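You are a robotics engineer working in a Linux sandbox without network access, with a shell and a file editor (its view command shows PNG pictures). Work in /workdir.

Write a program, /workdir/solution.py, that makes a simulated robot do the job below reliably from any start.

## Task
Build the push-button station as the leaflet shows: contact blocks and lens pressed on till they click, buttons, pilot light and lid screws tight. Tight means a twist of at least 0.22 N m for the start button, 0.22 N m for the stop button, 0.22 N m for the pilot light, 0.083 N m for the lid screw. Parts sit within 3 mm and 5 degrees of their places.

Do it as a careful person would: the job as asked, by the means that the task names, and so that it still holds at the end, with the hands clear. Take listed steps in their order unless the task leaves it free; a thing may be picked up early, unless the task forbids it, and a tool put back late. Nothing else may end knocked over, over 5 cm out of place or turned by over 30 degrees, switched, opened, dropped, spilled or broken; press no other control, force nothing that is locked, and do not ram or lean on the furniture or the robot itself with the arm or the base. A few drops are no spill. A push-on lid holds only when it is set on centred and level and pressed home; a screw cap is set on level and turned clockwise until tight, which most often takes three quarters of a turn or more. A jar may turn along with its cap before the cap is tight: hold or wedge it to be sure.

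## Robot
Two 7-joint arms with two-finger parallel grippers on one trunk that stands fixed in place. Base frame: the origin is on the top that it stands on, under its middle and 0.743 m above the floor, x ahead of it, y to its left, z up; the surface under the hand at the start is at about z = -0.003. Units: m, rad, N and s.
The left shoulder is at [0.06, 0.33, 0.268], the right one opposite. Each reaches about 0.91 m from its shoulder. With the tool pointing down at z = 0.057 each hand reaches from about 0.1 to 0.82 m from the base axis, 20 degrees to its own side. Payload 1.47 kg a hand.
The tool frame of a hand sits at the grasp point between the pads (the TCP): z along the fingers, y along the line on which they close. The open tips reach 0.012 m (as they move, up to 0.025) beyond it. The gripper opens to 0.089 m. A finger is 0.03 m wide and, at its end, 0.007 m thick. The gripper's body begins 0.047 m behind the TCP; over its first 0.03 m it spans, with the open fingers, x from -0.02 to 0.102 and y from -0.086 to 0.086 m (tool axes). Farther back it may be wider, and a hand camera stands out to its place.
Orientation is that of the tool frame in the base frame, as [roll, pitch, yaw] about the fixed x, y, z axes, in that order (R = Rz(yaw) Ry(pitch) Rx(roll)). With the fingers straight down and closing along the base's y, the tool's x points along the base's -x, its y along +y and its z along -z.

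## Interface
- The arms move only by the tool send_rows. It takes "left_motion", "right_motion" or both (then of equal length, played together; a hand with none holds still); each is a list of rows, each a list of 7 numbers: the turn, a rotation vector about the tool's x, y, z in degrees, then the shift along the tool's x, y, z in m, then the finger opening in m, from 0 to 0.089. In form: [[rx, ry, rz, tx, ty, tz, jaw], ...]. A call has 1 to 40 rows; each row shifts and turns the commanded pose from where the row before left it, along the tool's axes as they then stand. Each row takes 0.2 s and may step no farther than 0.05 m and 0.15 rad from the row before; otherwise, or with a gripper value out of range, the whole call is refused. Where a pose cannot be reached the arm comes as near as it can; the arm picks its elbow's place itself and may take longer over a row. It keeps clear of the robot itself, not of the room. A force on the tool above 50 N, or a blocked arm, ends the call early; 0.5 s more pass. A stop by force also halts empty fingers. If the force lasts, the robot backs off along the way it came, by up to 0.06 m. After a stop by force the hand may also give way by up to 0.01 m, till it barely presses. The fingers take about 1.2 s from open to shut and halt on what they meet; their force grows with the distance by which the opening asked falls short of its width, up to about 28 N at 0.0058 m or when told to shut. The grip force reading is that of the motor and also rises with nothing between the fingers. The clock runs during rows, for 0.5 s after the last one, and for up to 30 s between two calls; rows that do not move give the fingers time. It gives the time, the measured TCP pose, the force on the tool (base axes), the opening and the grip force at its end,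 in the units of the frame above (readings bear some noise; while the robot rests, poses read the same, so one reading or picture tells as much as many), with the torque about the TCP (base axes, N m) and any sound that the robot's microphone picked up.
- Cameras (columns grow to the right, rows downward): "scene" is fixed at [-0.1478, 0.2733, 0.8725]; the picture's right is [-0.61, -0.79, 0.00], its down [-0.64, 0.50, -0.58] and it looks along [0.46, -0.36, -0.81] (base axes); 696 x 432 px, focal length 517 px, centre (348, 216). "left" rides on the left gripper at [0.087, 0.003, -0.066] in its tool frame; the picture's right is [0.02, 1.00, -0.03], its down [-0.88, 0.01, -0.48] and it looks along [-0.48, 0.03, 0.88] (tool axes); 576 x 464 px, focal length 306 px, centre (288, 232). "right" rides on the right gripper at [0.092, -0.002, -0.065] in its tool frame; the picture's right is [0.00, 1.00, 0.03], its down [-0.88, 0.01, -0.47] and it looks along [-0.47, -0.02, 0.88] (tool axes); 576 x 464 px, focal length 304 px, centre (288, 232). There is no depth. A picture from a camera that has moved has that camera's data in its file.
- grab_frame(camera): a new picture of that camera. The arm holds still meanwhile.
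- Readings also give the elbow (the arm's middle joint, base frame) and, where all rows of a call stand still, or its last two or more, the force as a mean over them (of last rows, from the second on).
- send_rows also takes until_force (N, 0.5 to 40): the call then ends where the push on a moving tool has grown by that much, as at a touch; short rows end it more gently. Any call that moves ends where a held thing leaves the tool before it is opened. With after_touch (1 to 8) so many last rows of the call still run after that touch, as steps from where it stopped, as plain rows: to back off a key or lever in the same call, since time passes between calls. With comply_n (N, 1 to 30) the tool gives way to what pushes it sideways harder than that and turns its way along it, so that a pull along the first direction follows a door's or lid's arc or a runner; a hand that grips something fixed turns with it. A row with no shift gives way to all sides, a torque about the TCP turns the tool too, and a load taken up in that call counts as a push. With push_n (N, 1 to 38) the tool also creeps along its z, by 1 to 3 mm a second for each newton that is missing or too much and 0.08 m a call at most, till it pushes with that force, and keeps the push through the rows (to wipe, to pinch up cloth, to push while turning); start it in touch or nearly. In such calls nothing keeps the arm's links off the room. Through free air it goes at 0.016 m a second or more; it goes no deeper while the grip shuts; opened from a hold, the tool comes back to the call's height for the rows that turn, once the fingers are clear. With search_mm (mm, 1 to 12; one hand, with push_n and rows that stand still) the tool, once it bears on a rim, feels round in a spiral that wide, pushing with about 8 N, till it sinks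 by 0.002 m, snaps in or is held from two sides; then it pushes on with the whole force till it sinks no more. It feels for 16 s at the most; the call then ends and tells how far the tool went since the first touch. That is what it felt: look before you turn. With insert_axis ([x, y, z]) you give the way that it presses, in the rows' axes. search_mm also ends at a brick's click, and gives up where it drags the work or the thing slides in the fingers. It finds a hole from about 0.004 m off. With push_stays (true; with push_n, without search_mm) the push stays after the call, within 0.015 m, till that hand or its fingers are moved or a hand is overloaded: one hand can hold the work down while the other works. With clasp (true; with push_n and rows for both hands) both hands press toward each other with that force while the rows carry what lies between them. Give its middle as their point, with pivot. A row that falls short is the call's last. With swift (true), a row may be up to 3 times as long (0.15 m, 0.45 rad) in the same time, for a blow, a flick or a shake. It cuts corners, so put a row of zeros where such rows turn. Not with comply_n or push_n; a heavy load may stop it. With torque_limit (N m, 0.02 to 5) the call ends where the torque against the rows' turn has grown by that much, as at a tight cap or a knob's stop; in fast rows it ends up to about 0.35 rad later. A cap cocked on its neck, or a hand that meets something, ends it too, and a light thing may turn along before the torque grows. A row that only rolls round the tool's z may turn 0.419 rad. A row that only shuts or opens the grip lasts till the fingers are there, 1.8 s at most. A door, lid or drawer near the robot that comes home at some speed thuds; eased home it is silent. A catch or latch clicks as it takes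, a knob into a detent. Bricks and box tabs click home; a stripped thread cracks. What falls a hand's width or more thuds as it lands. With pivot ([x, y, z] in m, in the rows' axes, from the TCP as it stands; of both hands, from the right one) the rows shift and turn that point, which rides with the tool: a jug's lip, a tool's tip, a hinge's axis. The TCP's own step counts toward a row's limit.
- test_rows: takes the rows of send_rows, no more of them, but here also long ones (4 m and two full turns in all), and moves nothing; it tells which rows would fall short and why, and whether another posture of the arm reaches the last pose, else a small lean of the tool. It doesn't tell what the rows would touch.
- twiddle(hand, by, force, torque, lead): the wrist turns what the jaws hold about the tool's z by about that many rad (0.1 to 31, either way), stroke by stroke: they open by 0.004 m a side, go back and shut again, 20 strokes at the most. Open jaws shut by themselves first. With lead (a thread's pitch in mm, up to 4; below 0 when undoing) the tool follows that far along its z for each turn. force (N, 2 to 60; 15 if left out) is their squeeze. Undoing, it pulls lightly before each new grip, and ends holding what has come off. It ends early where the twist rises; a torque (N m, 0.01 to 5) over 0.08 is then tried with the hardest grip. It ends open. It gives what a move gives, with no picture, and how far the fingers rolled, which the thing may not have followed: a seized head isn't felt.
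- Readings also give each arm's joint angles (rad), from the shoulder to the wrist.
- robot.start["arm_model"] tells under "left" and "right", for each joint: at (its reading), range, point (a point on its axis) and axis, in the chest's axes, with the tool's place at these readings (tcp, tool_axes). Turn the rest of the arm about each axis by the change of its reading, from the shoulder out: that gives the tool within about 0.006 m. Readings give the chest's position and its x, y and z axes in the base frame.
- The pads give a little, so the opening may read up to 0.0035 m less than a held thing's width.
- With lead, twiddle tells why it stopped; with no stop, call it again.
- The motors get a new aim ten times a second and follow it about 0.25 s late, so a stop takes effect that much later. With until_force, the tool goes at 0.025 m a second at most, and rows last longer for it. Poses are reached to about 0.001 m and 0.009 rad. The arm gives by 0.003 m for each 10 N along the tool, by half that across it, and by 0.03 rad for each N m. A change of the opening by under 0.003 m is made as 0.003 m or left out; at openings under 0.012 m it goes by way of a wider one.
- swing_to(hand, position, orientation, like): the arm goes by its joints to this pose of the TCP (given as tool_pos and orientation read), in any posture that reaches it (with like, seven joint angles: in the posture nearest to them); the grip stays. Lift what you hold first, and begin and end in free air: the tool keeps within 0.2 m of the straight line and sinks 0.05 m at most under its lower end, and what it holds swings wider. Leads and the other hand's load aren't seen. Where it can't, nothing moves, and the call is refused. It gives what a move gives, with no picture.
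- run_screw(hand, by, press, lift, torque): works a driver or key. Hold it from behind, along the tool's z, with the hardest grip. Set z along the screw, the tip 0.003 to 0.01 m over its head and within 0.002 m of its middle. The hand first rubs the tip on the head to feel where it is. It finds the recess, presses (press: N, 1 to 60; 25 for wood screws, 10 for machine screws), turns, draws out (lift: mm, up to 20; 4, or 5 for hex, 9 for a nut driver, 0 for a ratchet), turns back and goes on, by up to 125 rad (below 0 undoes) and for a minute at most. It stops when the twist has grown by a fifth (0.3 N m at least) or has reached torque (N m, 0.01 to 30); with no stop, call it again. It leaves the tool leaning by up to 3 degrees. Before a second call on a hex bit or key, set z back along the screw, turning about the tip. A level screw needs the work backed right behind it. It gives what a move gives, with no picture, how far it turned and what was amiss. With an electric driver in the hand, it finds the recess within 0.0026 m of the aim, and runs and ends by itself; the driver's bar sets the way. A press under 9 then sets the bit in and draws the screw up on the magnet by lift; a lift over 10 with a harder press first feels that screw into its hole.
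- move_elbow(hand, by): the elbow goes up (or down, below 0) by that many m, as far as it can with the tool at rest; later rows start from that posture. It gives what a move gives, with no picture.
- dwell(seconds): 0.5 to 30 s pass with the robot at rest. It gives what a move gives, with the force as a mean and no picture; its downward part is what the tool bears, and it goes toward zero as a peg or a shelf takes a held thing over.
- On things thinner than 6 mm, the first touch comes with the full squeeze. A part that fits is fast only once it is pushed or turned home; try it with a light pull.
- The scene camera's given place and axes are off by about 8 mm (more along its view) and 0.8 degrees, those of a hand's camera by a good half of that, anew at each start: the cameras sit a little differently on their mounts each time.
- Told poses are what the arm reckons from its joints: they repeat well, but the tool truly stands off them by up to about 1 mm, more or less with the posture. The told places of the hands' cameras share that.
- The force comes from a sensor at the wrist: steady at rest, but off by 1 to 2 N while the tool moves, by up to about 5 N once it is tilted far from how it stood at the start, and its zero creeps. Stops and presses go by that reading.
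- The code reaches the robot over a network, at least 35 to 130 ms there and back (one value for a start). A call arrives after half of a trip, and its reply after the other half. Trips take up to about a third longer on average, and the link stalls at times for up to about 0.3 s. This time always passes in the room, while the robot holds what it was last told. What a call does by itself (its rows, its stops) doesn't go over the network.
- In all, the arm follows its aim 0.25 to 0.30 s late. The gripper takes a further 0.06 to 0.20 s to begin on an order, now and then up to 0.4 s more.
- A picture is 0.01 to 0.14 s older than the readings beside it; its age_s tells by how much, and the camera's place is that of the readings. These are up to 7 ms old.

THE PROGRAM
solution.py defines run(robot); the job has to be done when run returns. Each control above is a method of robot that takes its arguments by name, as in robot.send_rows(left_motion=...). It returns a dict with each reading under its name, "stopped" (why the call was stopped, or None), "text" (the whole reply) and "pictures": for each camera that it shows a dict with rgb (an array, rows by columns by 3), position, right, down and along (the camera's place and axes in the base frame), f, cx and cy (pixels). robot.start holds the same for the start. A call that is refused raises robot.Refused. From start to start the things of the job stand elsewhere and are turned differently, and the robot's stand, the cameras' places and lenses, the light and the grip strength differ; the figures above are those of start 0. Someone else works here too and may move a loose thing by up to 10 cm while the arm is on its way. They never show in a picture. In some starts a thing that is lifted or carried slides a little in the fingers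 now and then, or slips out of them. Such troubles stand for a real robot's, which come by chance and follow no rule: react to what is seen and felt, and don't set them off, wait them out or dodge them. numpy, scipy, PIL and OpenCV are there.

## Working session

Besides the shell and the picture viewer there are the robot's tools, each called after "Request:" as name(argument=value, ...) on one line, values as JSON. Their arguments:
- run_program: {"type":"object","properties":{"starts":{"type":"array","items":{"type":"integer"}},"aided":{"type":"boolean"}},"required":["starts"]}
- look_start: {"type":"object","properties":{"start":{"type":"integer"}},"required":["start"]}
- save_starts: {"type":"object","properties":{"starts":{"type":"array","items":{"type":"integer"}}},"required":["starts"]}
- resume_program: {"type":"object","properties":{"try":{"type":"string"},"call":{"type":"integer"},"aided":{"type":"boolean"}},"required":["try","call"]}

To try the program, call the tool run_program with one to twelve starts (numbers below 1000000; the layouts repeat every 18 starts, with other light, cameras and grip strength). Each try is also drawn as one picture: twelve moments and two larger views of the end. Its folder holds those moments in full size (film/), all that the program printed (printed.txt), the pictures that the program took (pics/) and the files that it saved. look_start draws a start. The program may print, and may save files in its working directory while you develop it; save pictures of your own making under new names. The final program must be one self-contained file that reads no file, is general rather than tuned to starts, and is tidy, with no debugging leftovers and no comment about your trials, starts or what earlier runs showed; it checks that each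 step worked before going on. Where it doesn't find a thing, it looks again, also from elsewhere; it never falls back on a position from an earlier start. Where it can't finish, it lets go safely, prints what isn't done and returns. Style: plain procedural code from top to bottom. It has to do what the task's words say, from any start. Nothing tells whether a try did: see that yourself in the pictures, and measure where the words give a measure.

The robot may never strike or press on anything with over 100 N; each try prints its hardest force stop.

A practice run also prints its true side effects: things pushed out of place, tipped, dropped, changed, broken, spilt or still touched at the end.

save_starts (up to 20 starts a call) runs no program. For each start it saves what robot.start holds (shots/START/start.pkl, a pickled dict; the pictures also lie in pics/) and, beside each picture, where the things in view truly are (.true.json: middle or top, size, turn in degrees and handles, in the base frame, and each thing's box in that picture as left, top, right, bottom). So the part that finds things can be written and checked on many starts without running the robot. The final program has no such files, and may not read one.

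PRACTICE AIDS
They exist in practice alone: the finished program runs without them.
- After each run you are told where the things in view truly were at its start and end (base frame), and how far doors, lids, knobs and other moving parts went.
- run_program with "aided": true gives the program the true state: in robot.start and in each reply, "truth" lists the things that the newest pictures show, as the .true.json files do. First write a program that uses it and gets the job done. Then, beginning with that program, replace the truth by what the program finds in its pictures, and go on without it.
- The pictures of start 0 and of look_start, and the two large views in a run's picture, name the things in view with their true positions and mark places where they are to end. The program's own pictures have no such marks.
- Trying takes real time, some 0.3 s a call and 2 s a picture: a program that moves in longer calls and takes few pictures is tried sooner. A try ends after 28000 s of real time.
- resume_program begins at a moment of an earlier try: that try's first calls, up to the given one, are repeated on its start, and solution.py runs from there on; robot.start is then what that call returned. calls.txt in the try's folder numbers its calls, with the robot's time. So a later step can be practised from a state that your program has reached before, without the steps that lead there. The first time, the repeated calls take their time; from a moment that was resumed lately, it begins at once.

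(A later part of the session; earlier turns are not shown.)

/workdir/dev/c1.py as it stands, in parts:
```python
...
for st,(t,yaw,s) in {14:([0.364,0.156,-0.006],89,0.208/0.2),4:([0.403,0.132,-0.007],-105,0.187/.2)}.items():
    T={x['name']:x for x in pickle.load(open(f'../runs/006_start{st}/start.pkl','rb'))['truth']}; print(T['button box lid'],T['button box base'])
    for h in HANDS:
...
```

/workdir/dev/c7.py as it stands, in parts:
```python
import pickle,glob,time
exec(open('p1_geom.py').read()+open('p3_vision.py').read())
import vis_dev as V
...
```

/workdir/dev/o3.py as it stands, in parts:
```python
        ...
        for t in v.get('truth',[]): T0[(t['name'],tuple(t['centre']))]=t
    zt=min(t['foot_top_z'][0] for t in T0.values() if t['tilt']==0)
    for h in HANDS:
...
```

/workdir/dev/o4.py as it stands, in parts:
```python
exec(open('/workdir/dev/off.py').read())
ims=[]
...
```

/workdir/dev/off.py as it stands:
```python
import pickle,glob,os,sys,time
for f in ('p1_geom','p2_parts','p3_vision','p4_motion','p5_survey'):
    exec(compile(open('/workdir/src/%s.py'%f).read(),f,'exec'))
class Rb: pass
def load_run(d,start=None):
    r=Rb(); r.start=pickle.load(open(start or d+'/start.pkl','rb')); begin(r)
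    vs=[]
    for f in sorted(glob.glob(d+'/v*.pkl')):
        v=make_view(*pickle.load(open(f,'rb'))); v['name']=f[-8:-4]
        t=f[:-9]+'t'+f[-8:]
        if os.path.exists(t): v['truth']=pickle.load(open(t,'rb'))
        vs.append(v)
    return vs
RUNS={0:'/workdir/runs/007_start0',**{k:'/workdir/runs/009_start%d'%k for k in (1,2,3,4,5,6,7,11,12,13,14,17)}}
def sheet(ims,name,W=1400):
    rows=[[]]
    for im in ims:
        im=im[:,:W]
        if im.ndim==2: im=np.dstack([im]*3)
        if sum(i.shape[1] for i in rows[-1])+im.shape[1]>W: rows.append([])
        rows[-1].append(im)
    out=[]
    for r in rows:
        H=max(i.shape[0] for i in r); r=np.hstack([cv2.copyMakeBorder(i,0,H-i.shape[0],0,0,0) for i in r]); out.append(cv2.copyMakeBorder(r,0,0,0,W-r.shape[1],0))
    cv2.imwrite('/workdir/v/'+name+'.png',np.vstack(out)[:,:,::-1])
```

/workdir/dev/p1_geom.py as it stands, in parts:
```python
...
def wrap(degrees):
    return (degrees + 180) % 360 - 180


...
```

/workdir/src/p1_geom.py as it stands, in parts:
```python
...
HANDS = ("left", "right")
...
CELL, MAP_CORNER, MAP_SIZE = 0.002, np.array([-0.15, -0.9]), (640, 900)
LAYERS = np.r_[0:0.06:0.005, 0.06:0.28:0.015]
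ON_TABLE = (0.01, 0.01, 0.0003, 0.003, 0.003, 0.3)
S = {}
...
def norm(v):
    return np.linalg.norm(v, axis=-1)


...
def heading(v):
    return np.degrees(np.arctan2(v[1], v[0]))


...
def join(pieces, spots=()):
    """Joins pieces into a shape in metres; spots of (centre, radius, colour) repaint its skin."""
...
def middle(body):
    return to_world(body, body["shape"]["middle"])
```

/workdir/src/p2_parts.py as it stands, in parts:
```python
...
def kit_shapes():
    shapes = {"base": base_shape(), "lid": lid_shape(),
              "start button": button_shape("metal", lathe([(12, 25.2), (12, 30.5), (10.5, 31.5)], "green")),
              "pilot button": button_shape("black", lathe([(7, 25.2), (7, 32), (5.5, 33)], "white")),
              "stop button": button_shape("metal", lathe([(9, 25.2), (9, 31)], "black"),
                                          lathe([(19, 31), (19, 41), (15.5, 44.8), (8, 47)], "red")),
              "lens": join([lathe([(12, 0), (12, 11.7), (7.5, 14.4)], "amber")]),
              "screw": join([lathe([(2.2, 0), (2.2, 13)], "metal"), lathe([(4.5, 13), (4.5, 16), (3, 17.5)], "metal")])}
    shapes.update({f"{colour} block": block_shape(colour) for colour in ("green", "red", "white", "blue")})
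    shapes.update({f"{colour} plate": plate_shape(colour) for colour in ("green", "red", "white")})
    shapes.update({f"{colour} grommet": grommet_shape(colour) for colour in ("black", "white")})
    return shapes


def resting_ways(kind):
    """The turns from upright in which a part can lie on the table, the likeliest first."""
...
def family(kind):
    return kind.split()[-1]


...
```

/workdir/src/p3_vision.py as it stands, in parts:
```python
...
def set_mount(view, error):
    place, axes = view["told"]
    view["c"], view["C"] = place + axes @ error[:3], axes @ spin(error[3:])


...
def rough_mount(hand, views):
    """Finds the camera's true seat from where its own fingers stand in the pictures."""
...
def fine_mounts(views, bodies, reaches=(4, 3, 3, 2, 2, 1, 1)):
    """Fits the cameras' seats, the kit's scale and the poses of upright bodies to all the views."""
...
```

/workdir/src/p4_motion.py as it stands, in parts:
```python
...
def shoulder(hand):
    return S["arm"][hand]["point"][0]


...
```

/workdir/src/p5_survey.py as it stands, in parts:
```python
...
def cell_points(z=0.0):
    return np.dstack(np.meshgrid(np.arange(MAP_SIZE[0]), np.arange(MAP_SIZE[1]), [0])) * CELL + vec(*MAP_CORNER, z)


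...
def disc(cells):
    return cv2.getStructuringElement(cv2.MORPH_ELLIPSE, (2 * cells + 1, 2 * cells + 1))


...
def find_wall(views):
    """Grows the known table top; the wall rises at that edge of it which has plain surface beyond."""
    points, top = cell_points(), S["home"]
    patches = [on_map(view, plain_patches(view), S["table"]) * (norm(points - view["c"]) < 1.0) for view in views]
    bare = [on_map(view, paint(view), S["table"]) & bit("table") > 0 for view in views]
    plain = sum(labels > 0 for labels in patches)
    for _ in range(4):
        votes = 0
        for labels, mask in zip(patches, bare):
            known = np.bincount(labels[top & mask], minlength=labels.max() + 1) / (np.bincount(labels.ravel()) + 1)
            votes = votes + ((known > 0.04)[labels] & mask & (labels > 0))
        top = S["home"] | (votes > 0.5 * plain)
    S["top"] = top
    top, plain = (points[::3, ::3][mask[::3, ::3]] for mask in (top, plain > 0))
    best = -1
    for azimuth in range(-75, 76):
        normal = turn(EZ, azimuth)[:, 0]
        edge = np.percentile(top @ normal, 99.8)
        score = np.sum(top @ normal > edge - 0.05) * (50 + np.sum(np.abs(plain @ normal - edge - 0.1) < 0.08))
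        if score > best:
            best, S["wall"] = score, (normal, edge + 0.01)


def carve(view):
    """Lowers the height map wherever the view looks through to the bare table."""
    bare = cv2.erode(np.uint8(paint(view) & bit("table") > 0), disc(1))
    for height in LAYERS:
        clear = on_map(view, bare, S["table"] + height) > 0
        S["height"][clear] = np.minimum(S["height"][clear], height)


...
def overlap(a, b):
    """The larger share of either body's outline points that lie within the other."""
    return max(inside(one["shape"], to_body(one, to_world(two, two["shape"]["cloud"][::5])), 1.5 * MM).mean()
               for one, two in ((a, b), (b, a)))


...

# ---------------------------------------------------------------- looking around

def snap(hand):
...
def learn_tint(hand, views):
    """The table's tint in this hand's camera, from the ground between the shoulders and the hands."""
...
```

View /workdir/v/a.png

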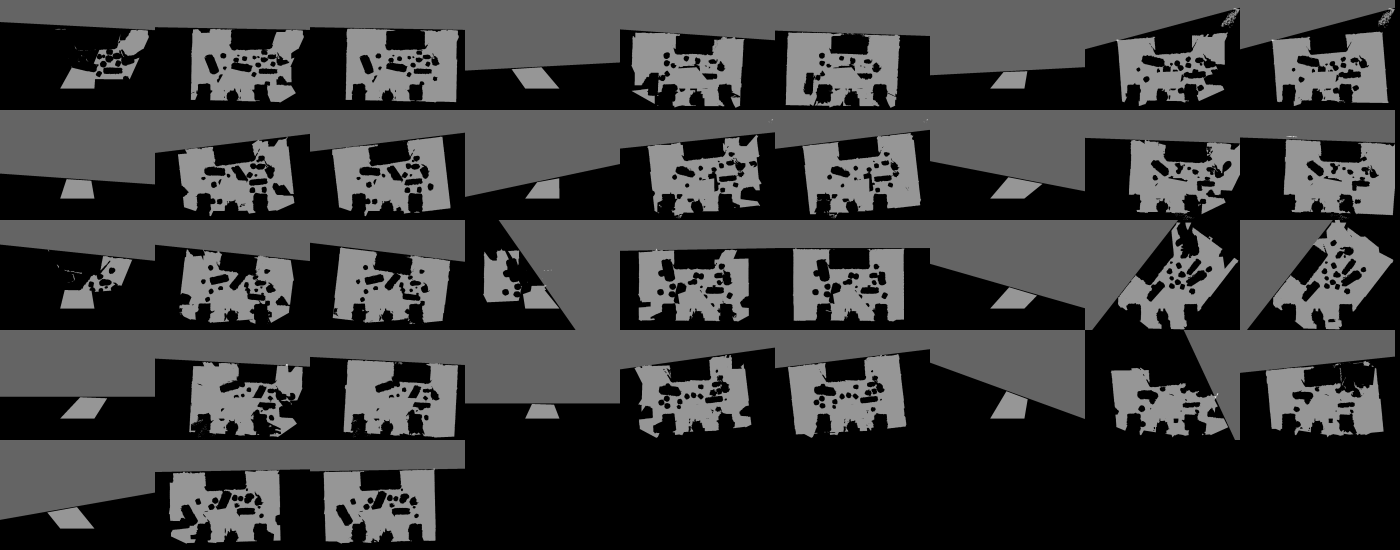

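```bash
cd /workdir/src && python - <<'EOF'
s=open('p5_survey.py').read()
s=s.replace('''        top = S["home"] | (votes > 0.5 * plain)
''','''        pieces = cv2.connectedComponents(cv2.erode(np.uint8(S["home"] | (votes > 0.5 * plain)), disc(1)))[1]
        top = pieces == np.median(pieces[S["home"]])
''').replace('edge + 0.01)','edge + 0.012)')
s=s.replace('''# ---------------------------------------------------------------- looking around
''','''def table_top():
    """The cells within the outline of the known table top."""
    outline = cv2.convexHull(cv2.findNonZero(np.uint8(S["top"])))
    return cv2.fillConvexPoly(np.zeros(MAP_SIZE[::-1], np.uint8), outline, 1) > 0


def open_ground():
    """The table top but for the robot's feet and the leaflet."""
    tall = cv2.morphologyEx(np.uint8(S["height"] > 0.07), cv2.MORPH_OPEN, disc(18))
    blocked = cv2.dilate(tall, disc(18)) & cv2.morphologyEx(np.uint8(S["height"] > 0), cv2.MORPH_OPEN, disc(15))
    feet = np.min([norm(cell_points()[..., :2] - shoulder(hand)[:2]) for hand in HANDS], 0) < 0.07
    return table_top() & (blocked == 0) & ~feet


def find_parts(wanted, views, allowed):
    """Gives each wanted part the best fit of its kind that no other part has taken."""
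    for attempt in range(3):
        found = []
        for kind in sorted({part["kind"] for part in wanted if part["t"] is None}):
            for way in resting_ways(kind)[attempt:attempt + 1]:
                found += sightings(kind, way, views, allowed, 14 if kind == "screw" else 3 if kind in ("base", "lid") else 8)
        for fit in sorted(found, key=lambda fit: -fit["mark"] - 0.1 * (fit["kind"] != "screw")):
            free = [part for part in wanted if part["kind"] == fit["kind"] and part["t"] is None]
            taken = [part for part in S["parts"] if part["t"] is not None and "held" not in part]
            if free and fit["mark"] > LEAST_MARK and all(overlap(fit, part) < 0.4 for part in taken):
                free[0].update(fit)


# ---------------------------------------------------------------- looking around
''')
open('p5_survey.py','w').write(s)
s=open('p1_geom.py').read()
s=s.replace('ON_TABLE =','LEAST_MARK = 0.3\nON_TABLE =')
open('p1_geom.py','w').write(s)
EOF
cat > ../dev/o5.py <<'EOF'
exec(open('/workdir/dev/off.py').read())
KINDS=['base','lid']+[c+' block' for c in 'green green red red white blue'.split()]+['black grommet','white grommet','green plate','red plate','white plate','start button','pilot button','stop button','screw','screw','lens']
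NAME={'button box base':'base','button box lid':'lid','cable grommet':'black grommet','blanking grommet':'white grommet','pilot light':'pilot button','amber lens':'lens','lid screw':'screw'}
_s=sightings; ALL=[]
def sightings(*a):
    r=_s(*a); ALL.extend(r); return r
for k in map(int,sys.argv[1:]):
    vs=load_run(RUNS[k]); t=time.time(); ALL.clear()
    T0={}
    for v in vs:
        for tr in v.get('truth',[]): T0[(tr['name'],tuple(tr['centre']))]=tr
    for h in HANDS:
        hv=[v for v in vs if v['hand']==h]; rough_mount(h,hv[-4:]); learn_tint(h,hv)
        for v in hv: set_mount(v,S['mount'][h])
    use=[v for v in vs if v['jaw']>0.07]
    find_wall(use)
    for v in use: carve(v)
    S['parts']=[dict(kind=n,shape=S['shapes'][n],t=None) for n in KINDS]
    allowed=open_ground()
    best=None
    for sc in (0.95,1.0,1.05):
        S['scale']=sc; f=max(sightings('lid',np.eye(3),use,allowed,2),key=lambda f:f['mark'])
        if best is None or f['mark']>best[1]['mark']: best=sc,f
    S['scale']=best[0]; S['parts'][1].update(best[1]); 
    fine_mounts(vs,S['parts'][1:2],(6,4,3,2,2,1)); S['table']=S['parts'][1]['t'][2]
    find_parts(S['parts'][:1],use,allowed)
    fine_mounts(vs,S['parts'][:2]); S['table']=np.mean([p['t'][2] for p in S['parts'][:2]])
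    t1=time.time()-t
    find_parts(S['parts'],use,allowed)
    tb=[x for x in T0.values() if x['name']=='button box base'][0]
    print('START',k,'scale %.3f/%.3f table %.1f/%.0f'%(S['scale'],tb['size'][0]/0.2,S['table']*1000,tb['foot_top_z'][0]*1000),'t %.0f %.0f'%(t1,time.time()-t))
    out=[]
    for p in S['parts']:
        if p['t'] is None: out.append(p['kind']+' MISSING'); continue
        tr=[x for x in T0.values() if NAME.get(x['name'],x['name'].replace(' contact','').replace(' legend',''))==p['kind']]
        alt=[f['mark'] for f in ALL if f['kind']==p['kind'] and all(q['t'] is None or q['kind']!=p['kind'] or norm(middle(f)-middle(q))>0.02 for q in S['parts'])]
        e=''
        if tr:
            x=min(tr,key=lambda x:norm(middle(p)-x['centre'])); d=norm((middle(p)-x['centre'])[:2])*1000
            ax=0 if x['tilt']<45 else 1; dy=wrap(heading(p['R'][:,ax])-90*ax-x['yaw']) if False else (heading(p['R'][:,ax])-90*ax-x['yaw']+180)%360-180
            e='!%.0fmm'%d if d>2.5 and p['kind']!='screw' else ''
            if family(p['kind']) in('base','lid','plate') and abs(dy)>3: e+='!yaw%.0f'%dy
        out.append('%s %.2f/%.2f%s'%(p['kind'][:1]+p['kind'].split()[-1][:3],p['mark'],max(alt,default=0),e))
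    print(' | '.join(out))
    pickle.dump(dict(parts=[{k:v for k,v in p.items() if k!='shape'} for p in S['parts']],**{n:S[n] for n in ('scale','table','mount','tint','height','top','wall')}),open('/workdir/dev/s%d.pkl'%k,'wb'))
EOF
cd /workdir; export OMP_NUM_THREADS=1 OPENBLAS_NUM_THREADS=1; python dev/o5.py 0 1 2 3 4 5 6 > /tmp/a.txt 2>&1 & python dev/o5.py 7 11 12 13 14 17 > /tmp/b.txt 2>&1; wait; cat /tmp/a.txt /tmp/b.txt
```

```text
START 0 scale 0.976/0.975 table -4.0/-3 t 10 29
bbas 0.47/0.00 | llid 0.40/0.00 | gblo 0.63/0.22 | gblo 0.62/0.22 | rblo 0.59/0.22 | rblo 0.59/0.22 | wblo 0.68/0.32 | bblo 0.62/0.00 | bgro 0.46/0.22 | wgro 0.68/0.37 | gpla 0.75/0.16 | rpla 0.70/0.15 | wpla 0.75/0.13 | sbut 0.59/0.15 | pbut 0.34/0.24 | sbut 0.50/0.11 | sscr 0.48/0.46 | sscr 0.45/0.46 | llen 0.51/0.24
START 1 scale 1.068/1.070 table -4.9/-5 t 12 30
bbas 0.52/0.12 | llid 0.44/0.00 | gblo 0.60/0.29 | gblo 0.59/0.29 | rblo 0.62/0.26 | rblo 0.61/0.26 | wblo 0.63/0.23 | bblo 0.60/0.00 | bgro 0.48/0.21 | wgro 0.45/0.34 | gpla 0.67/0.17 | rpla 0.83/0.15 | wpla 0.65/0.16 | sbut 0.48/0.12 | pbut 0.45/0.25 | sbut 0.47/0.10 | sscr 0.40/0.43 | sscr 0.38/0.43 | llen 0.54/0.07
START 2 scale 1.036/1.040 table -0.6/-1 t 13 30
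bbas 0.54/0.00 | llid 0.42/0.05 | gblo 0.59/0.27 | gblo 0.57/0.27 | rblo 0.68/0.25 | rblo 0.53/0.25 | wblo 0.64/0.33 | bblo 0.55/0.00 | bgro 0.61/0.48 | wgro 0.50/0.41 | gpla 0.69/0.18 | rpla 0.75/0.16 | wpla 0.78/0.13 | sbut 0.40/0.15 | pbut 0.38/0.23 | sbut 0.45/0.11 | sscr 0.45/0.43 | sscr 0.36/0.43 | llen 0.59/0.22
START 3 scale 1.008/1.010 table -9.6/-9 t 13 31
bbas 0.38/0.02 | llid 0.34/0.00 | gblo 0.52/0.23 | gblo 0.51/0.23 | rblo 0.69/0.26 | rblo 0.65/0.26 | wblo 0.65/0.33 | bblo 0.66/0.00 | bgro 0.59/0.22 | wgro 0.63/0.39 | gpla 0.76/0.13 | rpla 0.78/0.18 | wpla 0.83/0.15 | sbut 0.51/0.13 | pbut 0.50/0.28 | sbut 0.53/0.10 | sscr 0.45/0.47 | sscr 0.38/0.47 | llen 0.51/0.05
Traceback (most recent call last):
  File "/workdir/dev/o5.py", line 27, in <module>
    fine_mounts(vs,S['parts'][:2]); S['table']=np.mean([p['t'][2] for p in S['parts'][:2]])
    ~~~~~~~~~~~^^^^^^^^^^^^^^^^^^^
  File "p3_vision", line 240, in fine_mounts
  File "p3_vision", line 164, in edge_terms
  File "p3_vision", line 116, in edge_samples
  File "p1_geom", line 178, in to_body
TypeError: unsupported operand type(s) for -: 'float' and 'NoneType'
START 7 scale 1.055/1.055 table -6.5/-6 t 14 33
bbas 0.50/0.11 | llid 0.50/0.04 | gblo 0.59/0.23 | gblo 0.57/0.23 | rblo 0.66/0.21 | rblo 0.62/0.21 | wblo 0.71/0.26 | bblo 0.67/0.00 | bgro 0.48/0.20 | wgro 0.54/0.31 | gpla 0.74/0.19 | rpla 0.78/0.16 | wpla 0.72/0.13 | sbut 0.49/0.13 | pbut 0.48/0.28 | sbut 0.46/0.10 | sscr 0.42/0.41 | sscr 0.38/0.41 | llen 0.43/0.21
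START 11 scale 1.055/1.055 table -4.0/-4 t 14 31
bbas 0.46/0.17 | llid 0.35/0.11 | gblo 0.65/0.21!4mm | gblo 0.65/0.21 | rblo 0.68/0.24 | rblo 0.65/0.24 | wblo 0.63/0.25 | bblo 0.69/0.00 | bgro 0.47/0.23 | wgro 0.59/0.35 | gpla 0.73/0.20 | rpla 0.84/0.16 | wpla 0.70/0.21 | sbut 0.53/0.15 | pbut 0.45/0.25 | sbut 0.48/0.12 | sscr 0.41/0.43 | sscr 0.38/0.43 | llen 0.51/0.25
Traceback (most recent call last):
  File "/workdir/dev/o5.py", line 27, in <module>
    fine_mounts(vs,S['parts'][:2]); S['table']=np.mean([p['t'][2] for p in S['parts'][:2]])
    ~~~~~~~~~~~^^^^^^^^^^^^^^^^^^^
  File "p3_vision", line 240, in fine_mounts
  File "p3_vision", line 164, in edge_terms
  File "p3_vision", line 116, in edge_samples
  File "p1_geom", line 178, in to_body
TypeError: unsupported operand type(s) for -: 'float' and 'NoneType'
```

```bash
cd /workdir && ls && wc -l src/* dev/*.py && cat src/p1_geom.py
```

```text
dev
old
pics
runs
shots
solution.py
src
start0
v
   183 src/p1_geom.py
    81 src/p2_parts.py
   258 src/p3_vision.py
   246 src/p4_motion.py
   198 src/p5_survey.py
    16 dev/c1.py
    22 dev/c2.py
    34 dev/c3.py
    20 dev/c4.py
    18 dev/c5.py
    45 dev/c6.py
    26 dev/c7.py
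    17 dev/e1.py
    11 dev/e2.py
    42 dev/hooks0.py
    23 dev/hooks_log.py
    57 dev/kin0.py
    53 dev/lib0.py
    16 dev/mont.py
    21 dev/o1.py
    14 dev/o2.py
    32 dev/o3.py
    14 dev/o4.py
    45 dev/o5.py
    25 dev/off.py
   132 dev/p1_geom.py
   194 dev/p3_vision.py
    12 dev/t1.py
    29 dev/t2.py
    28 dev/t3.py
    19 dev/t4.py
   184 dev/vis_dev.py
  2115 total
"""Builds the push-button station of the leaflet with two arms and their hand cameras."""
import cv2
import numpy as np
from scipy.spatial.transform import Rotation

MM = 0.001
EX, EY, EZ = np.eye(3)
HANDS = ("left", "right")
COLOURS = ("table", "red", "green", "blue", "white", "black", "yellow", "amber", "wood", "metal", "any")
HUES = {"red": (-35, 25, 0.4), "amber": (-80, -36, 0.45), "yellow": (-100, -66, 0.5), "green": (-175, -115, 0.35),
        "blue": (90, 150, 0.3), "wood": (-90, -20, 0.25)}
OPEN = 0.089
CELL, MAP_CORNER, MAP_SIZE = 0.002, np.array([-0.15, -0.9]), (640, 900)
LAYERS = np.r_[0:0.06:0.005, 0.06:0.28:0.015]
LEAST_MARK = 0.3
ON_TABLE = (0.01, 0.01, 0.0003, 0.003, 0.003, 0.3)
S = {}


# ---------------------------------------------------------------- geometry

def unit(v):
    v = np.asarray(v, float)
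    return v / (np.linalg.norm(v, axis=-1, keepdims=True) + 1e-12)


def norm(v):
    return np.linalg.norm(v, axis=-1)


def vec(x, y, z):
    return np.array([x, y, z], float)


def spin(vector):
    return Rotation.from_rotvec(vector).as_matrix()


def turn(axis, degrees):
    return spin(unit(axis) * np.radians(degrees))


def rotvec(R):
    return Rotation.from_matrix(R).as_rotvec()


def angle_between(a, b):
    return np.degrees(np.arccos(np.clip(unit(a) @ unit(b), -1, 1)))


def heading(v):
    return np.degrees(np.arctan2(v[1], v[0]))


def pointing_down(azimuth, lean=0.0):
    """Tool axes with the camera's side toward the azimuth; a positive lean raises the camera."""
    return turn(EZ, azimuth) @ np.diag([1.0, -1.0, -1.0]) @ turn(EY, lean)


def lattice(axes, spans, step):
    ticks = [np.arange(-(span // step), span // step + 1) * step for span in spans]
    return np.stack(np.meshgrid(*ticks), -1).reshape(-1, len(spans)) @ np.array(axes)


# ---------------------------------------------------------------- shapes, in mm
# A piece has convex solids (planes), edge samples and skin samples. An edge sample holds its
# point, its tangent, the normals of the two faces that meet there and a flag for edges seen
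# only as an outline. A skin sample holds its point, its normal and its colour.

def edge_line(a, b, n1, n2, smooth=0, gap=1.5):
    a, b = np.asarray(a, float), np.asarray(b, float)
    count = int(np.clip(round(norm(b - a) / gap), 2, 50))
    at = (np.arange(count)[:, None] + 0.5) / count
    return np.hstack([a + at * (b - a), np.tile(np.r_[unit(b - a), n1, n2, smooth], (count, 1))])


def spread(low, high, gap=3.5):
    count = int(np.ceil(abs(high - low) / gap))
    return low + (high - low) * (np.arange(count) + 0.5) / max(count, 1)


def box(x0, x1, y0, y1, z0, z1, colour="any", fillet=0.0):
    ends = np.array([sorted((x0, x1)), sorted((y0, y1)), sorted((z0, z1))], float)
    axes = np.eye(3)
    planes = [np.r_[axes[i] * (2 * k - 1), ends[i, k] * (2 * k - 1) - 0.3 * fillet] for i in range(3) for k in (0, 1)]
    edges, skin = [], []
    for i in range(3):
        j, k = (i + 1) % 3, (i + 2) % 3
        face = np.stack(np.meshgrid(spread(*ends[j]), spread(*ends[k])), -1).reshape(-1, 2) @ axes[[j, k]]
        for u in (0, 1):
            tail = np.r_[axes[i] * (2 * u - 1), COLOURS.index(colour)]
            skin.append(np.c_[face + axes[i] * ends[i, u], np.tile(tail, (len(face), 1))])
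        for u, v in ((0, 0), (0, 1), (1, 0), (1, 1)):
            n1, n2 = axes[j] * (2 * u - 1), axes[k] * (2 * v - 1)
            corner = axes[j] * ends[j, u] + axes[k] * ends[k, v] - fillet * (n1 + n2)
            a, b = corner + axes[i] * (ends[i, 0] + fillet), corner + axes[i] * (ends[i, 1] - fillet)
            fan = [n1 * np.cos(w) + n2 * np.sin(w) for w in np.linspace(0, np.pi / 2, 4 if fillet else 2)]
            for m1, m2 in zip(fan, fan[1:]):
                edges.append(edge_line(a + fillet * unit(m1 + m2), b + fillet * unit(m1 + m2), m1, m2, fillet > 0))
    return [np.array(planes)], np.vstack(edges), np.vstack(skin)


def ring(radius, centre, normal=EZ):
    """A circle drawn on a flat face, such as the rim of a hole."""
    u = unit(np.cross(normal, EY if abs(normal[1]) < 0.5 else EX))
    v = np.cross(normal, u)
    a = np.linspace(0, 2 * np.pi, 16 if radius < 5 else 48, endpoint=False)[:, None]
    out, along = np.cos(a) * u + np.sin(a) * v, np.cos(a) * v - np.sin(a) * u
    edges = np.hstack([centre + radius * out, along, np.tile(np.r_[normal, normal, 0], (len(a), 1))])
    return [], edges, np.zeros((0, 7))


def lathe(profile, colour="any", x=0.0, y=0.0):
    """A turned body; the profile lists (radius, height) from the foot's rim to the top's rim."""
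    path = np.array([(0, profile[0][1])] + list(profile) + [(0, profile[-1][1])], float)
    step = np.diff(path, axis=0)
    slope = unit(np.c_[step[:, 1], -step[:, 0]])
    count = 24 if path[:, 0].max() < 5 else 48
    a = np.linspace(0, 2 * np.pi, count, endpoint=False)
    out, centre = np.c_[np.cos(a), np.sin(a), 0 * a], vec(x, y, 0)
    normals = [out * n[0] + EZ * n[1] for n in slope]
    solids, edges, skin = [], [], []
    for i, n in enumerate(normals):
        for share in spread(0, 1, 3 / norm(step[i])):
            r, z = path[i] + share * step[i]
            skin.append(np.c_[centre + out * r + EZ * z, n, 0 * a + COLOURS.index(colour)][::2 if r > 6 else 4])
        foot, top = (centre + out * r + EZ * z for r, z in path[i:i + 2])
        if i > 0:
            edges.append(np.c_[foot, np.cross(EZ, out), normals[i - 1], n, 0 * a])
        if step[i, 1] > 0:
            n1, n2 = n @ turn(EZ, 180 / count), n @ turn(EZ, -180 / count)
            edges += [edge_line(foot[k], top[k], n1[k], n2[k], 1) for k in range(count)]
            sides = np.c_[n, np.sum(n * foot, 1) - 0.02 * path[i, 0]][::count // 12]
            solids.append(np.vstack([sides, np.r_[EZ, path[i + 1, 1]], np.r_[-EZ, -path[i, 1]]]))
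    return solids, np.vstack(edges), np.vstack(skin)


def join(pieces, spots=()):
    """Joins pieces into a shape in metres; spots of (centre, radius, colour) repaint its skin."""
    solids = [solid for piece in pieces for solid in piece[0]]
    edges, skin = (np.vstack([piece[k] for piece in pieces]) for k in (1, 2))
    shape = {"planes": np.vstack(solids) * [1, 1, 1, MM], "first": np.cumsum([0] + [len(s) for s in solids[:-1]])}
    for a, b in ((6, 9), (9, 6)):
        edges = edges[~inside(shape, (edges[:, :3] + 0.1 * edges[:, a:a + 3] - 0.02 * edges[:, b:b + 3]) * MM)]
    skin = skin[~inside(shape, (skin[:, :3] + 0.5 * skin[:, 3:6]) * MM)]
    for centre, radius, colour in spots:
        skin[norm(skin[:, :3] - centre) < radius, 6] = COLOURS.index(colour)
    shape.update(P=edges[:, :3] * MM, T=edges[:, 3:6], A=edges[:, 6:9], B=edges[:, 9:12], smooth=edges[:, 12] > 0,
                 skin=skin[:, :3] * MM, normal=skin[:, 3:6], colour=skin[:, 6].astype(int))
    points = np.vstack([shape["P"], shape["skin"]])
    shape["cloud"] = points[np.unique(np.round(points / (1.5 * MM)), axis=0, return_index=True)[1]]
    shape["middle"] = (points.min(0) + points.max(0)) / 2
    return shape


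def inside(shape, points, margin=0.0):
    height = points @ shape["planes"][:, :3].T - shape["planes"][:, 3]
    return (np.maximum.reduceat(height, shape["first"], axis=1) < margin).any(1)


def hidden(shape, points, eye, margin=-0.15 * MM):
    """Which points the shape hides from the eye; all in the shape's frame."""
    normals = shape["planes"][:, :3].T
    room = shape["planes"][:, 3] + margin - points @ normals
    rate = (eye - points) @ normals
    rate[np.abs(rate) < 1e-9] = 1e-9
    t = room / rate
    enter = np.maximum.reduceat(np.where(rate < 0, t, 0), shape["first"], axis=1)
    leave = np.minimum.reduceat(np.where(rate > 0, t, 1), shape["first"], axis=1)
    return (leave > np.maximum(enter, 0)).any(1)


def to_world(body, points):
    return points * body.get("scale", S["scale"]) @ body["R"].T + body["t"]


def to_body(body, points):
    return (points - body["t"]) @ body["R"] / body.get("scale", S["scale"])


def middle(body):
    return to_world(body, body["shape"]["middle"])
```

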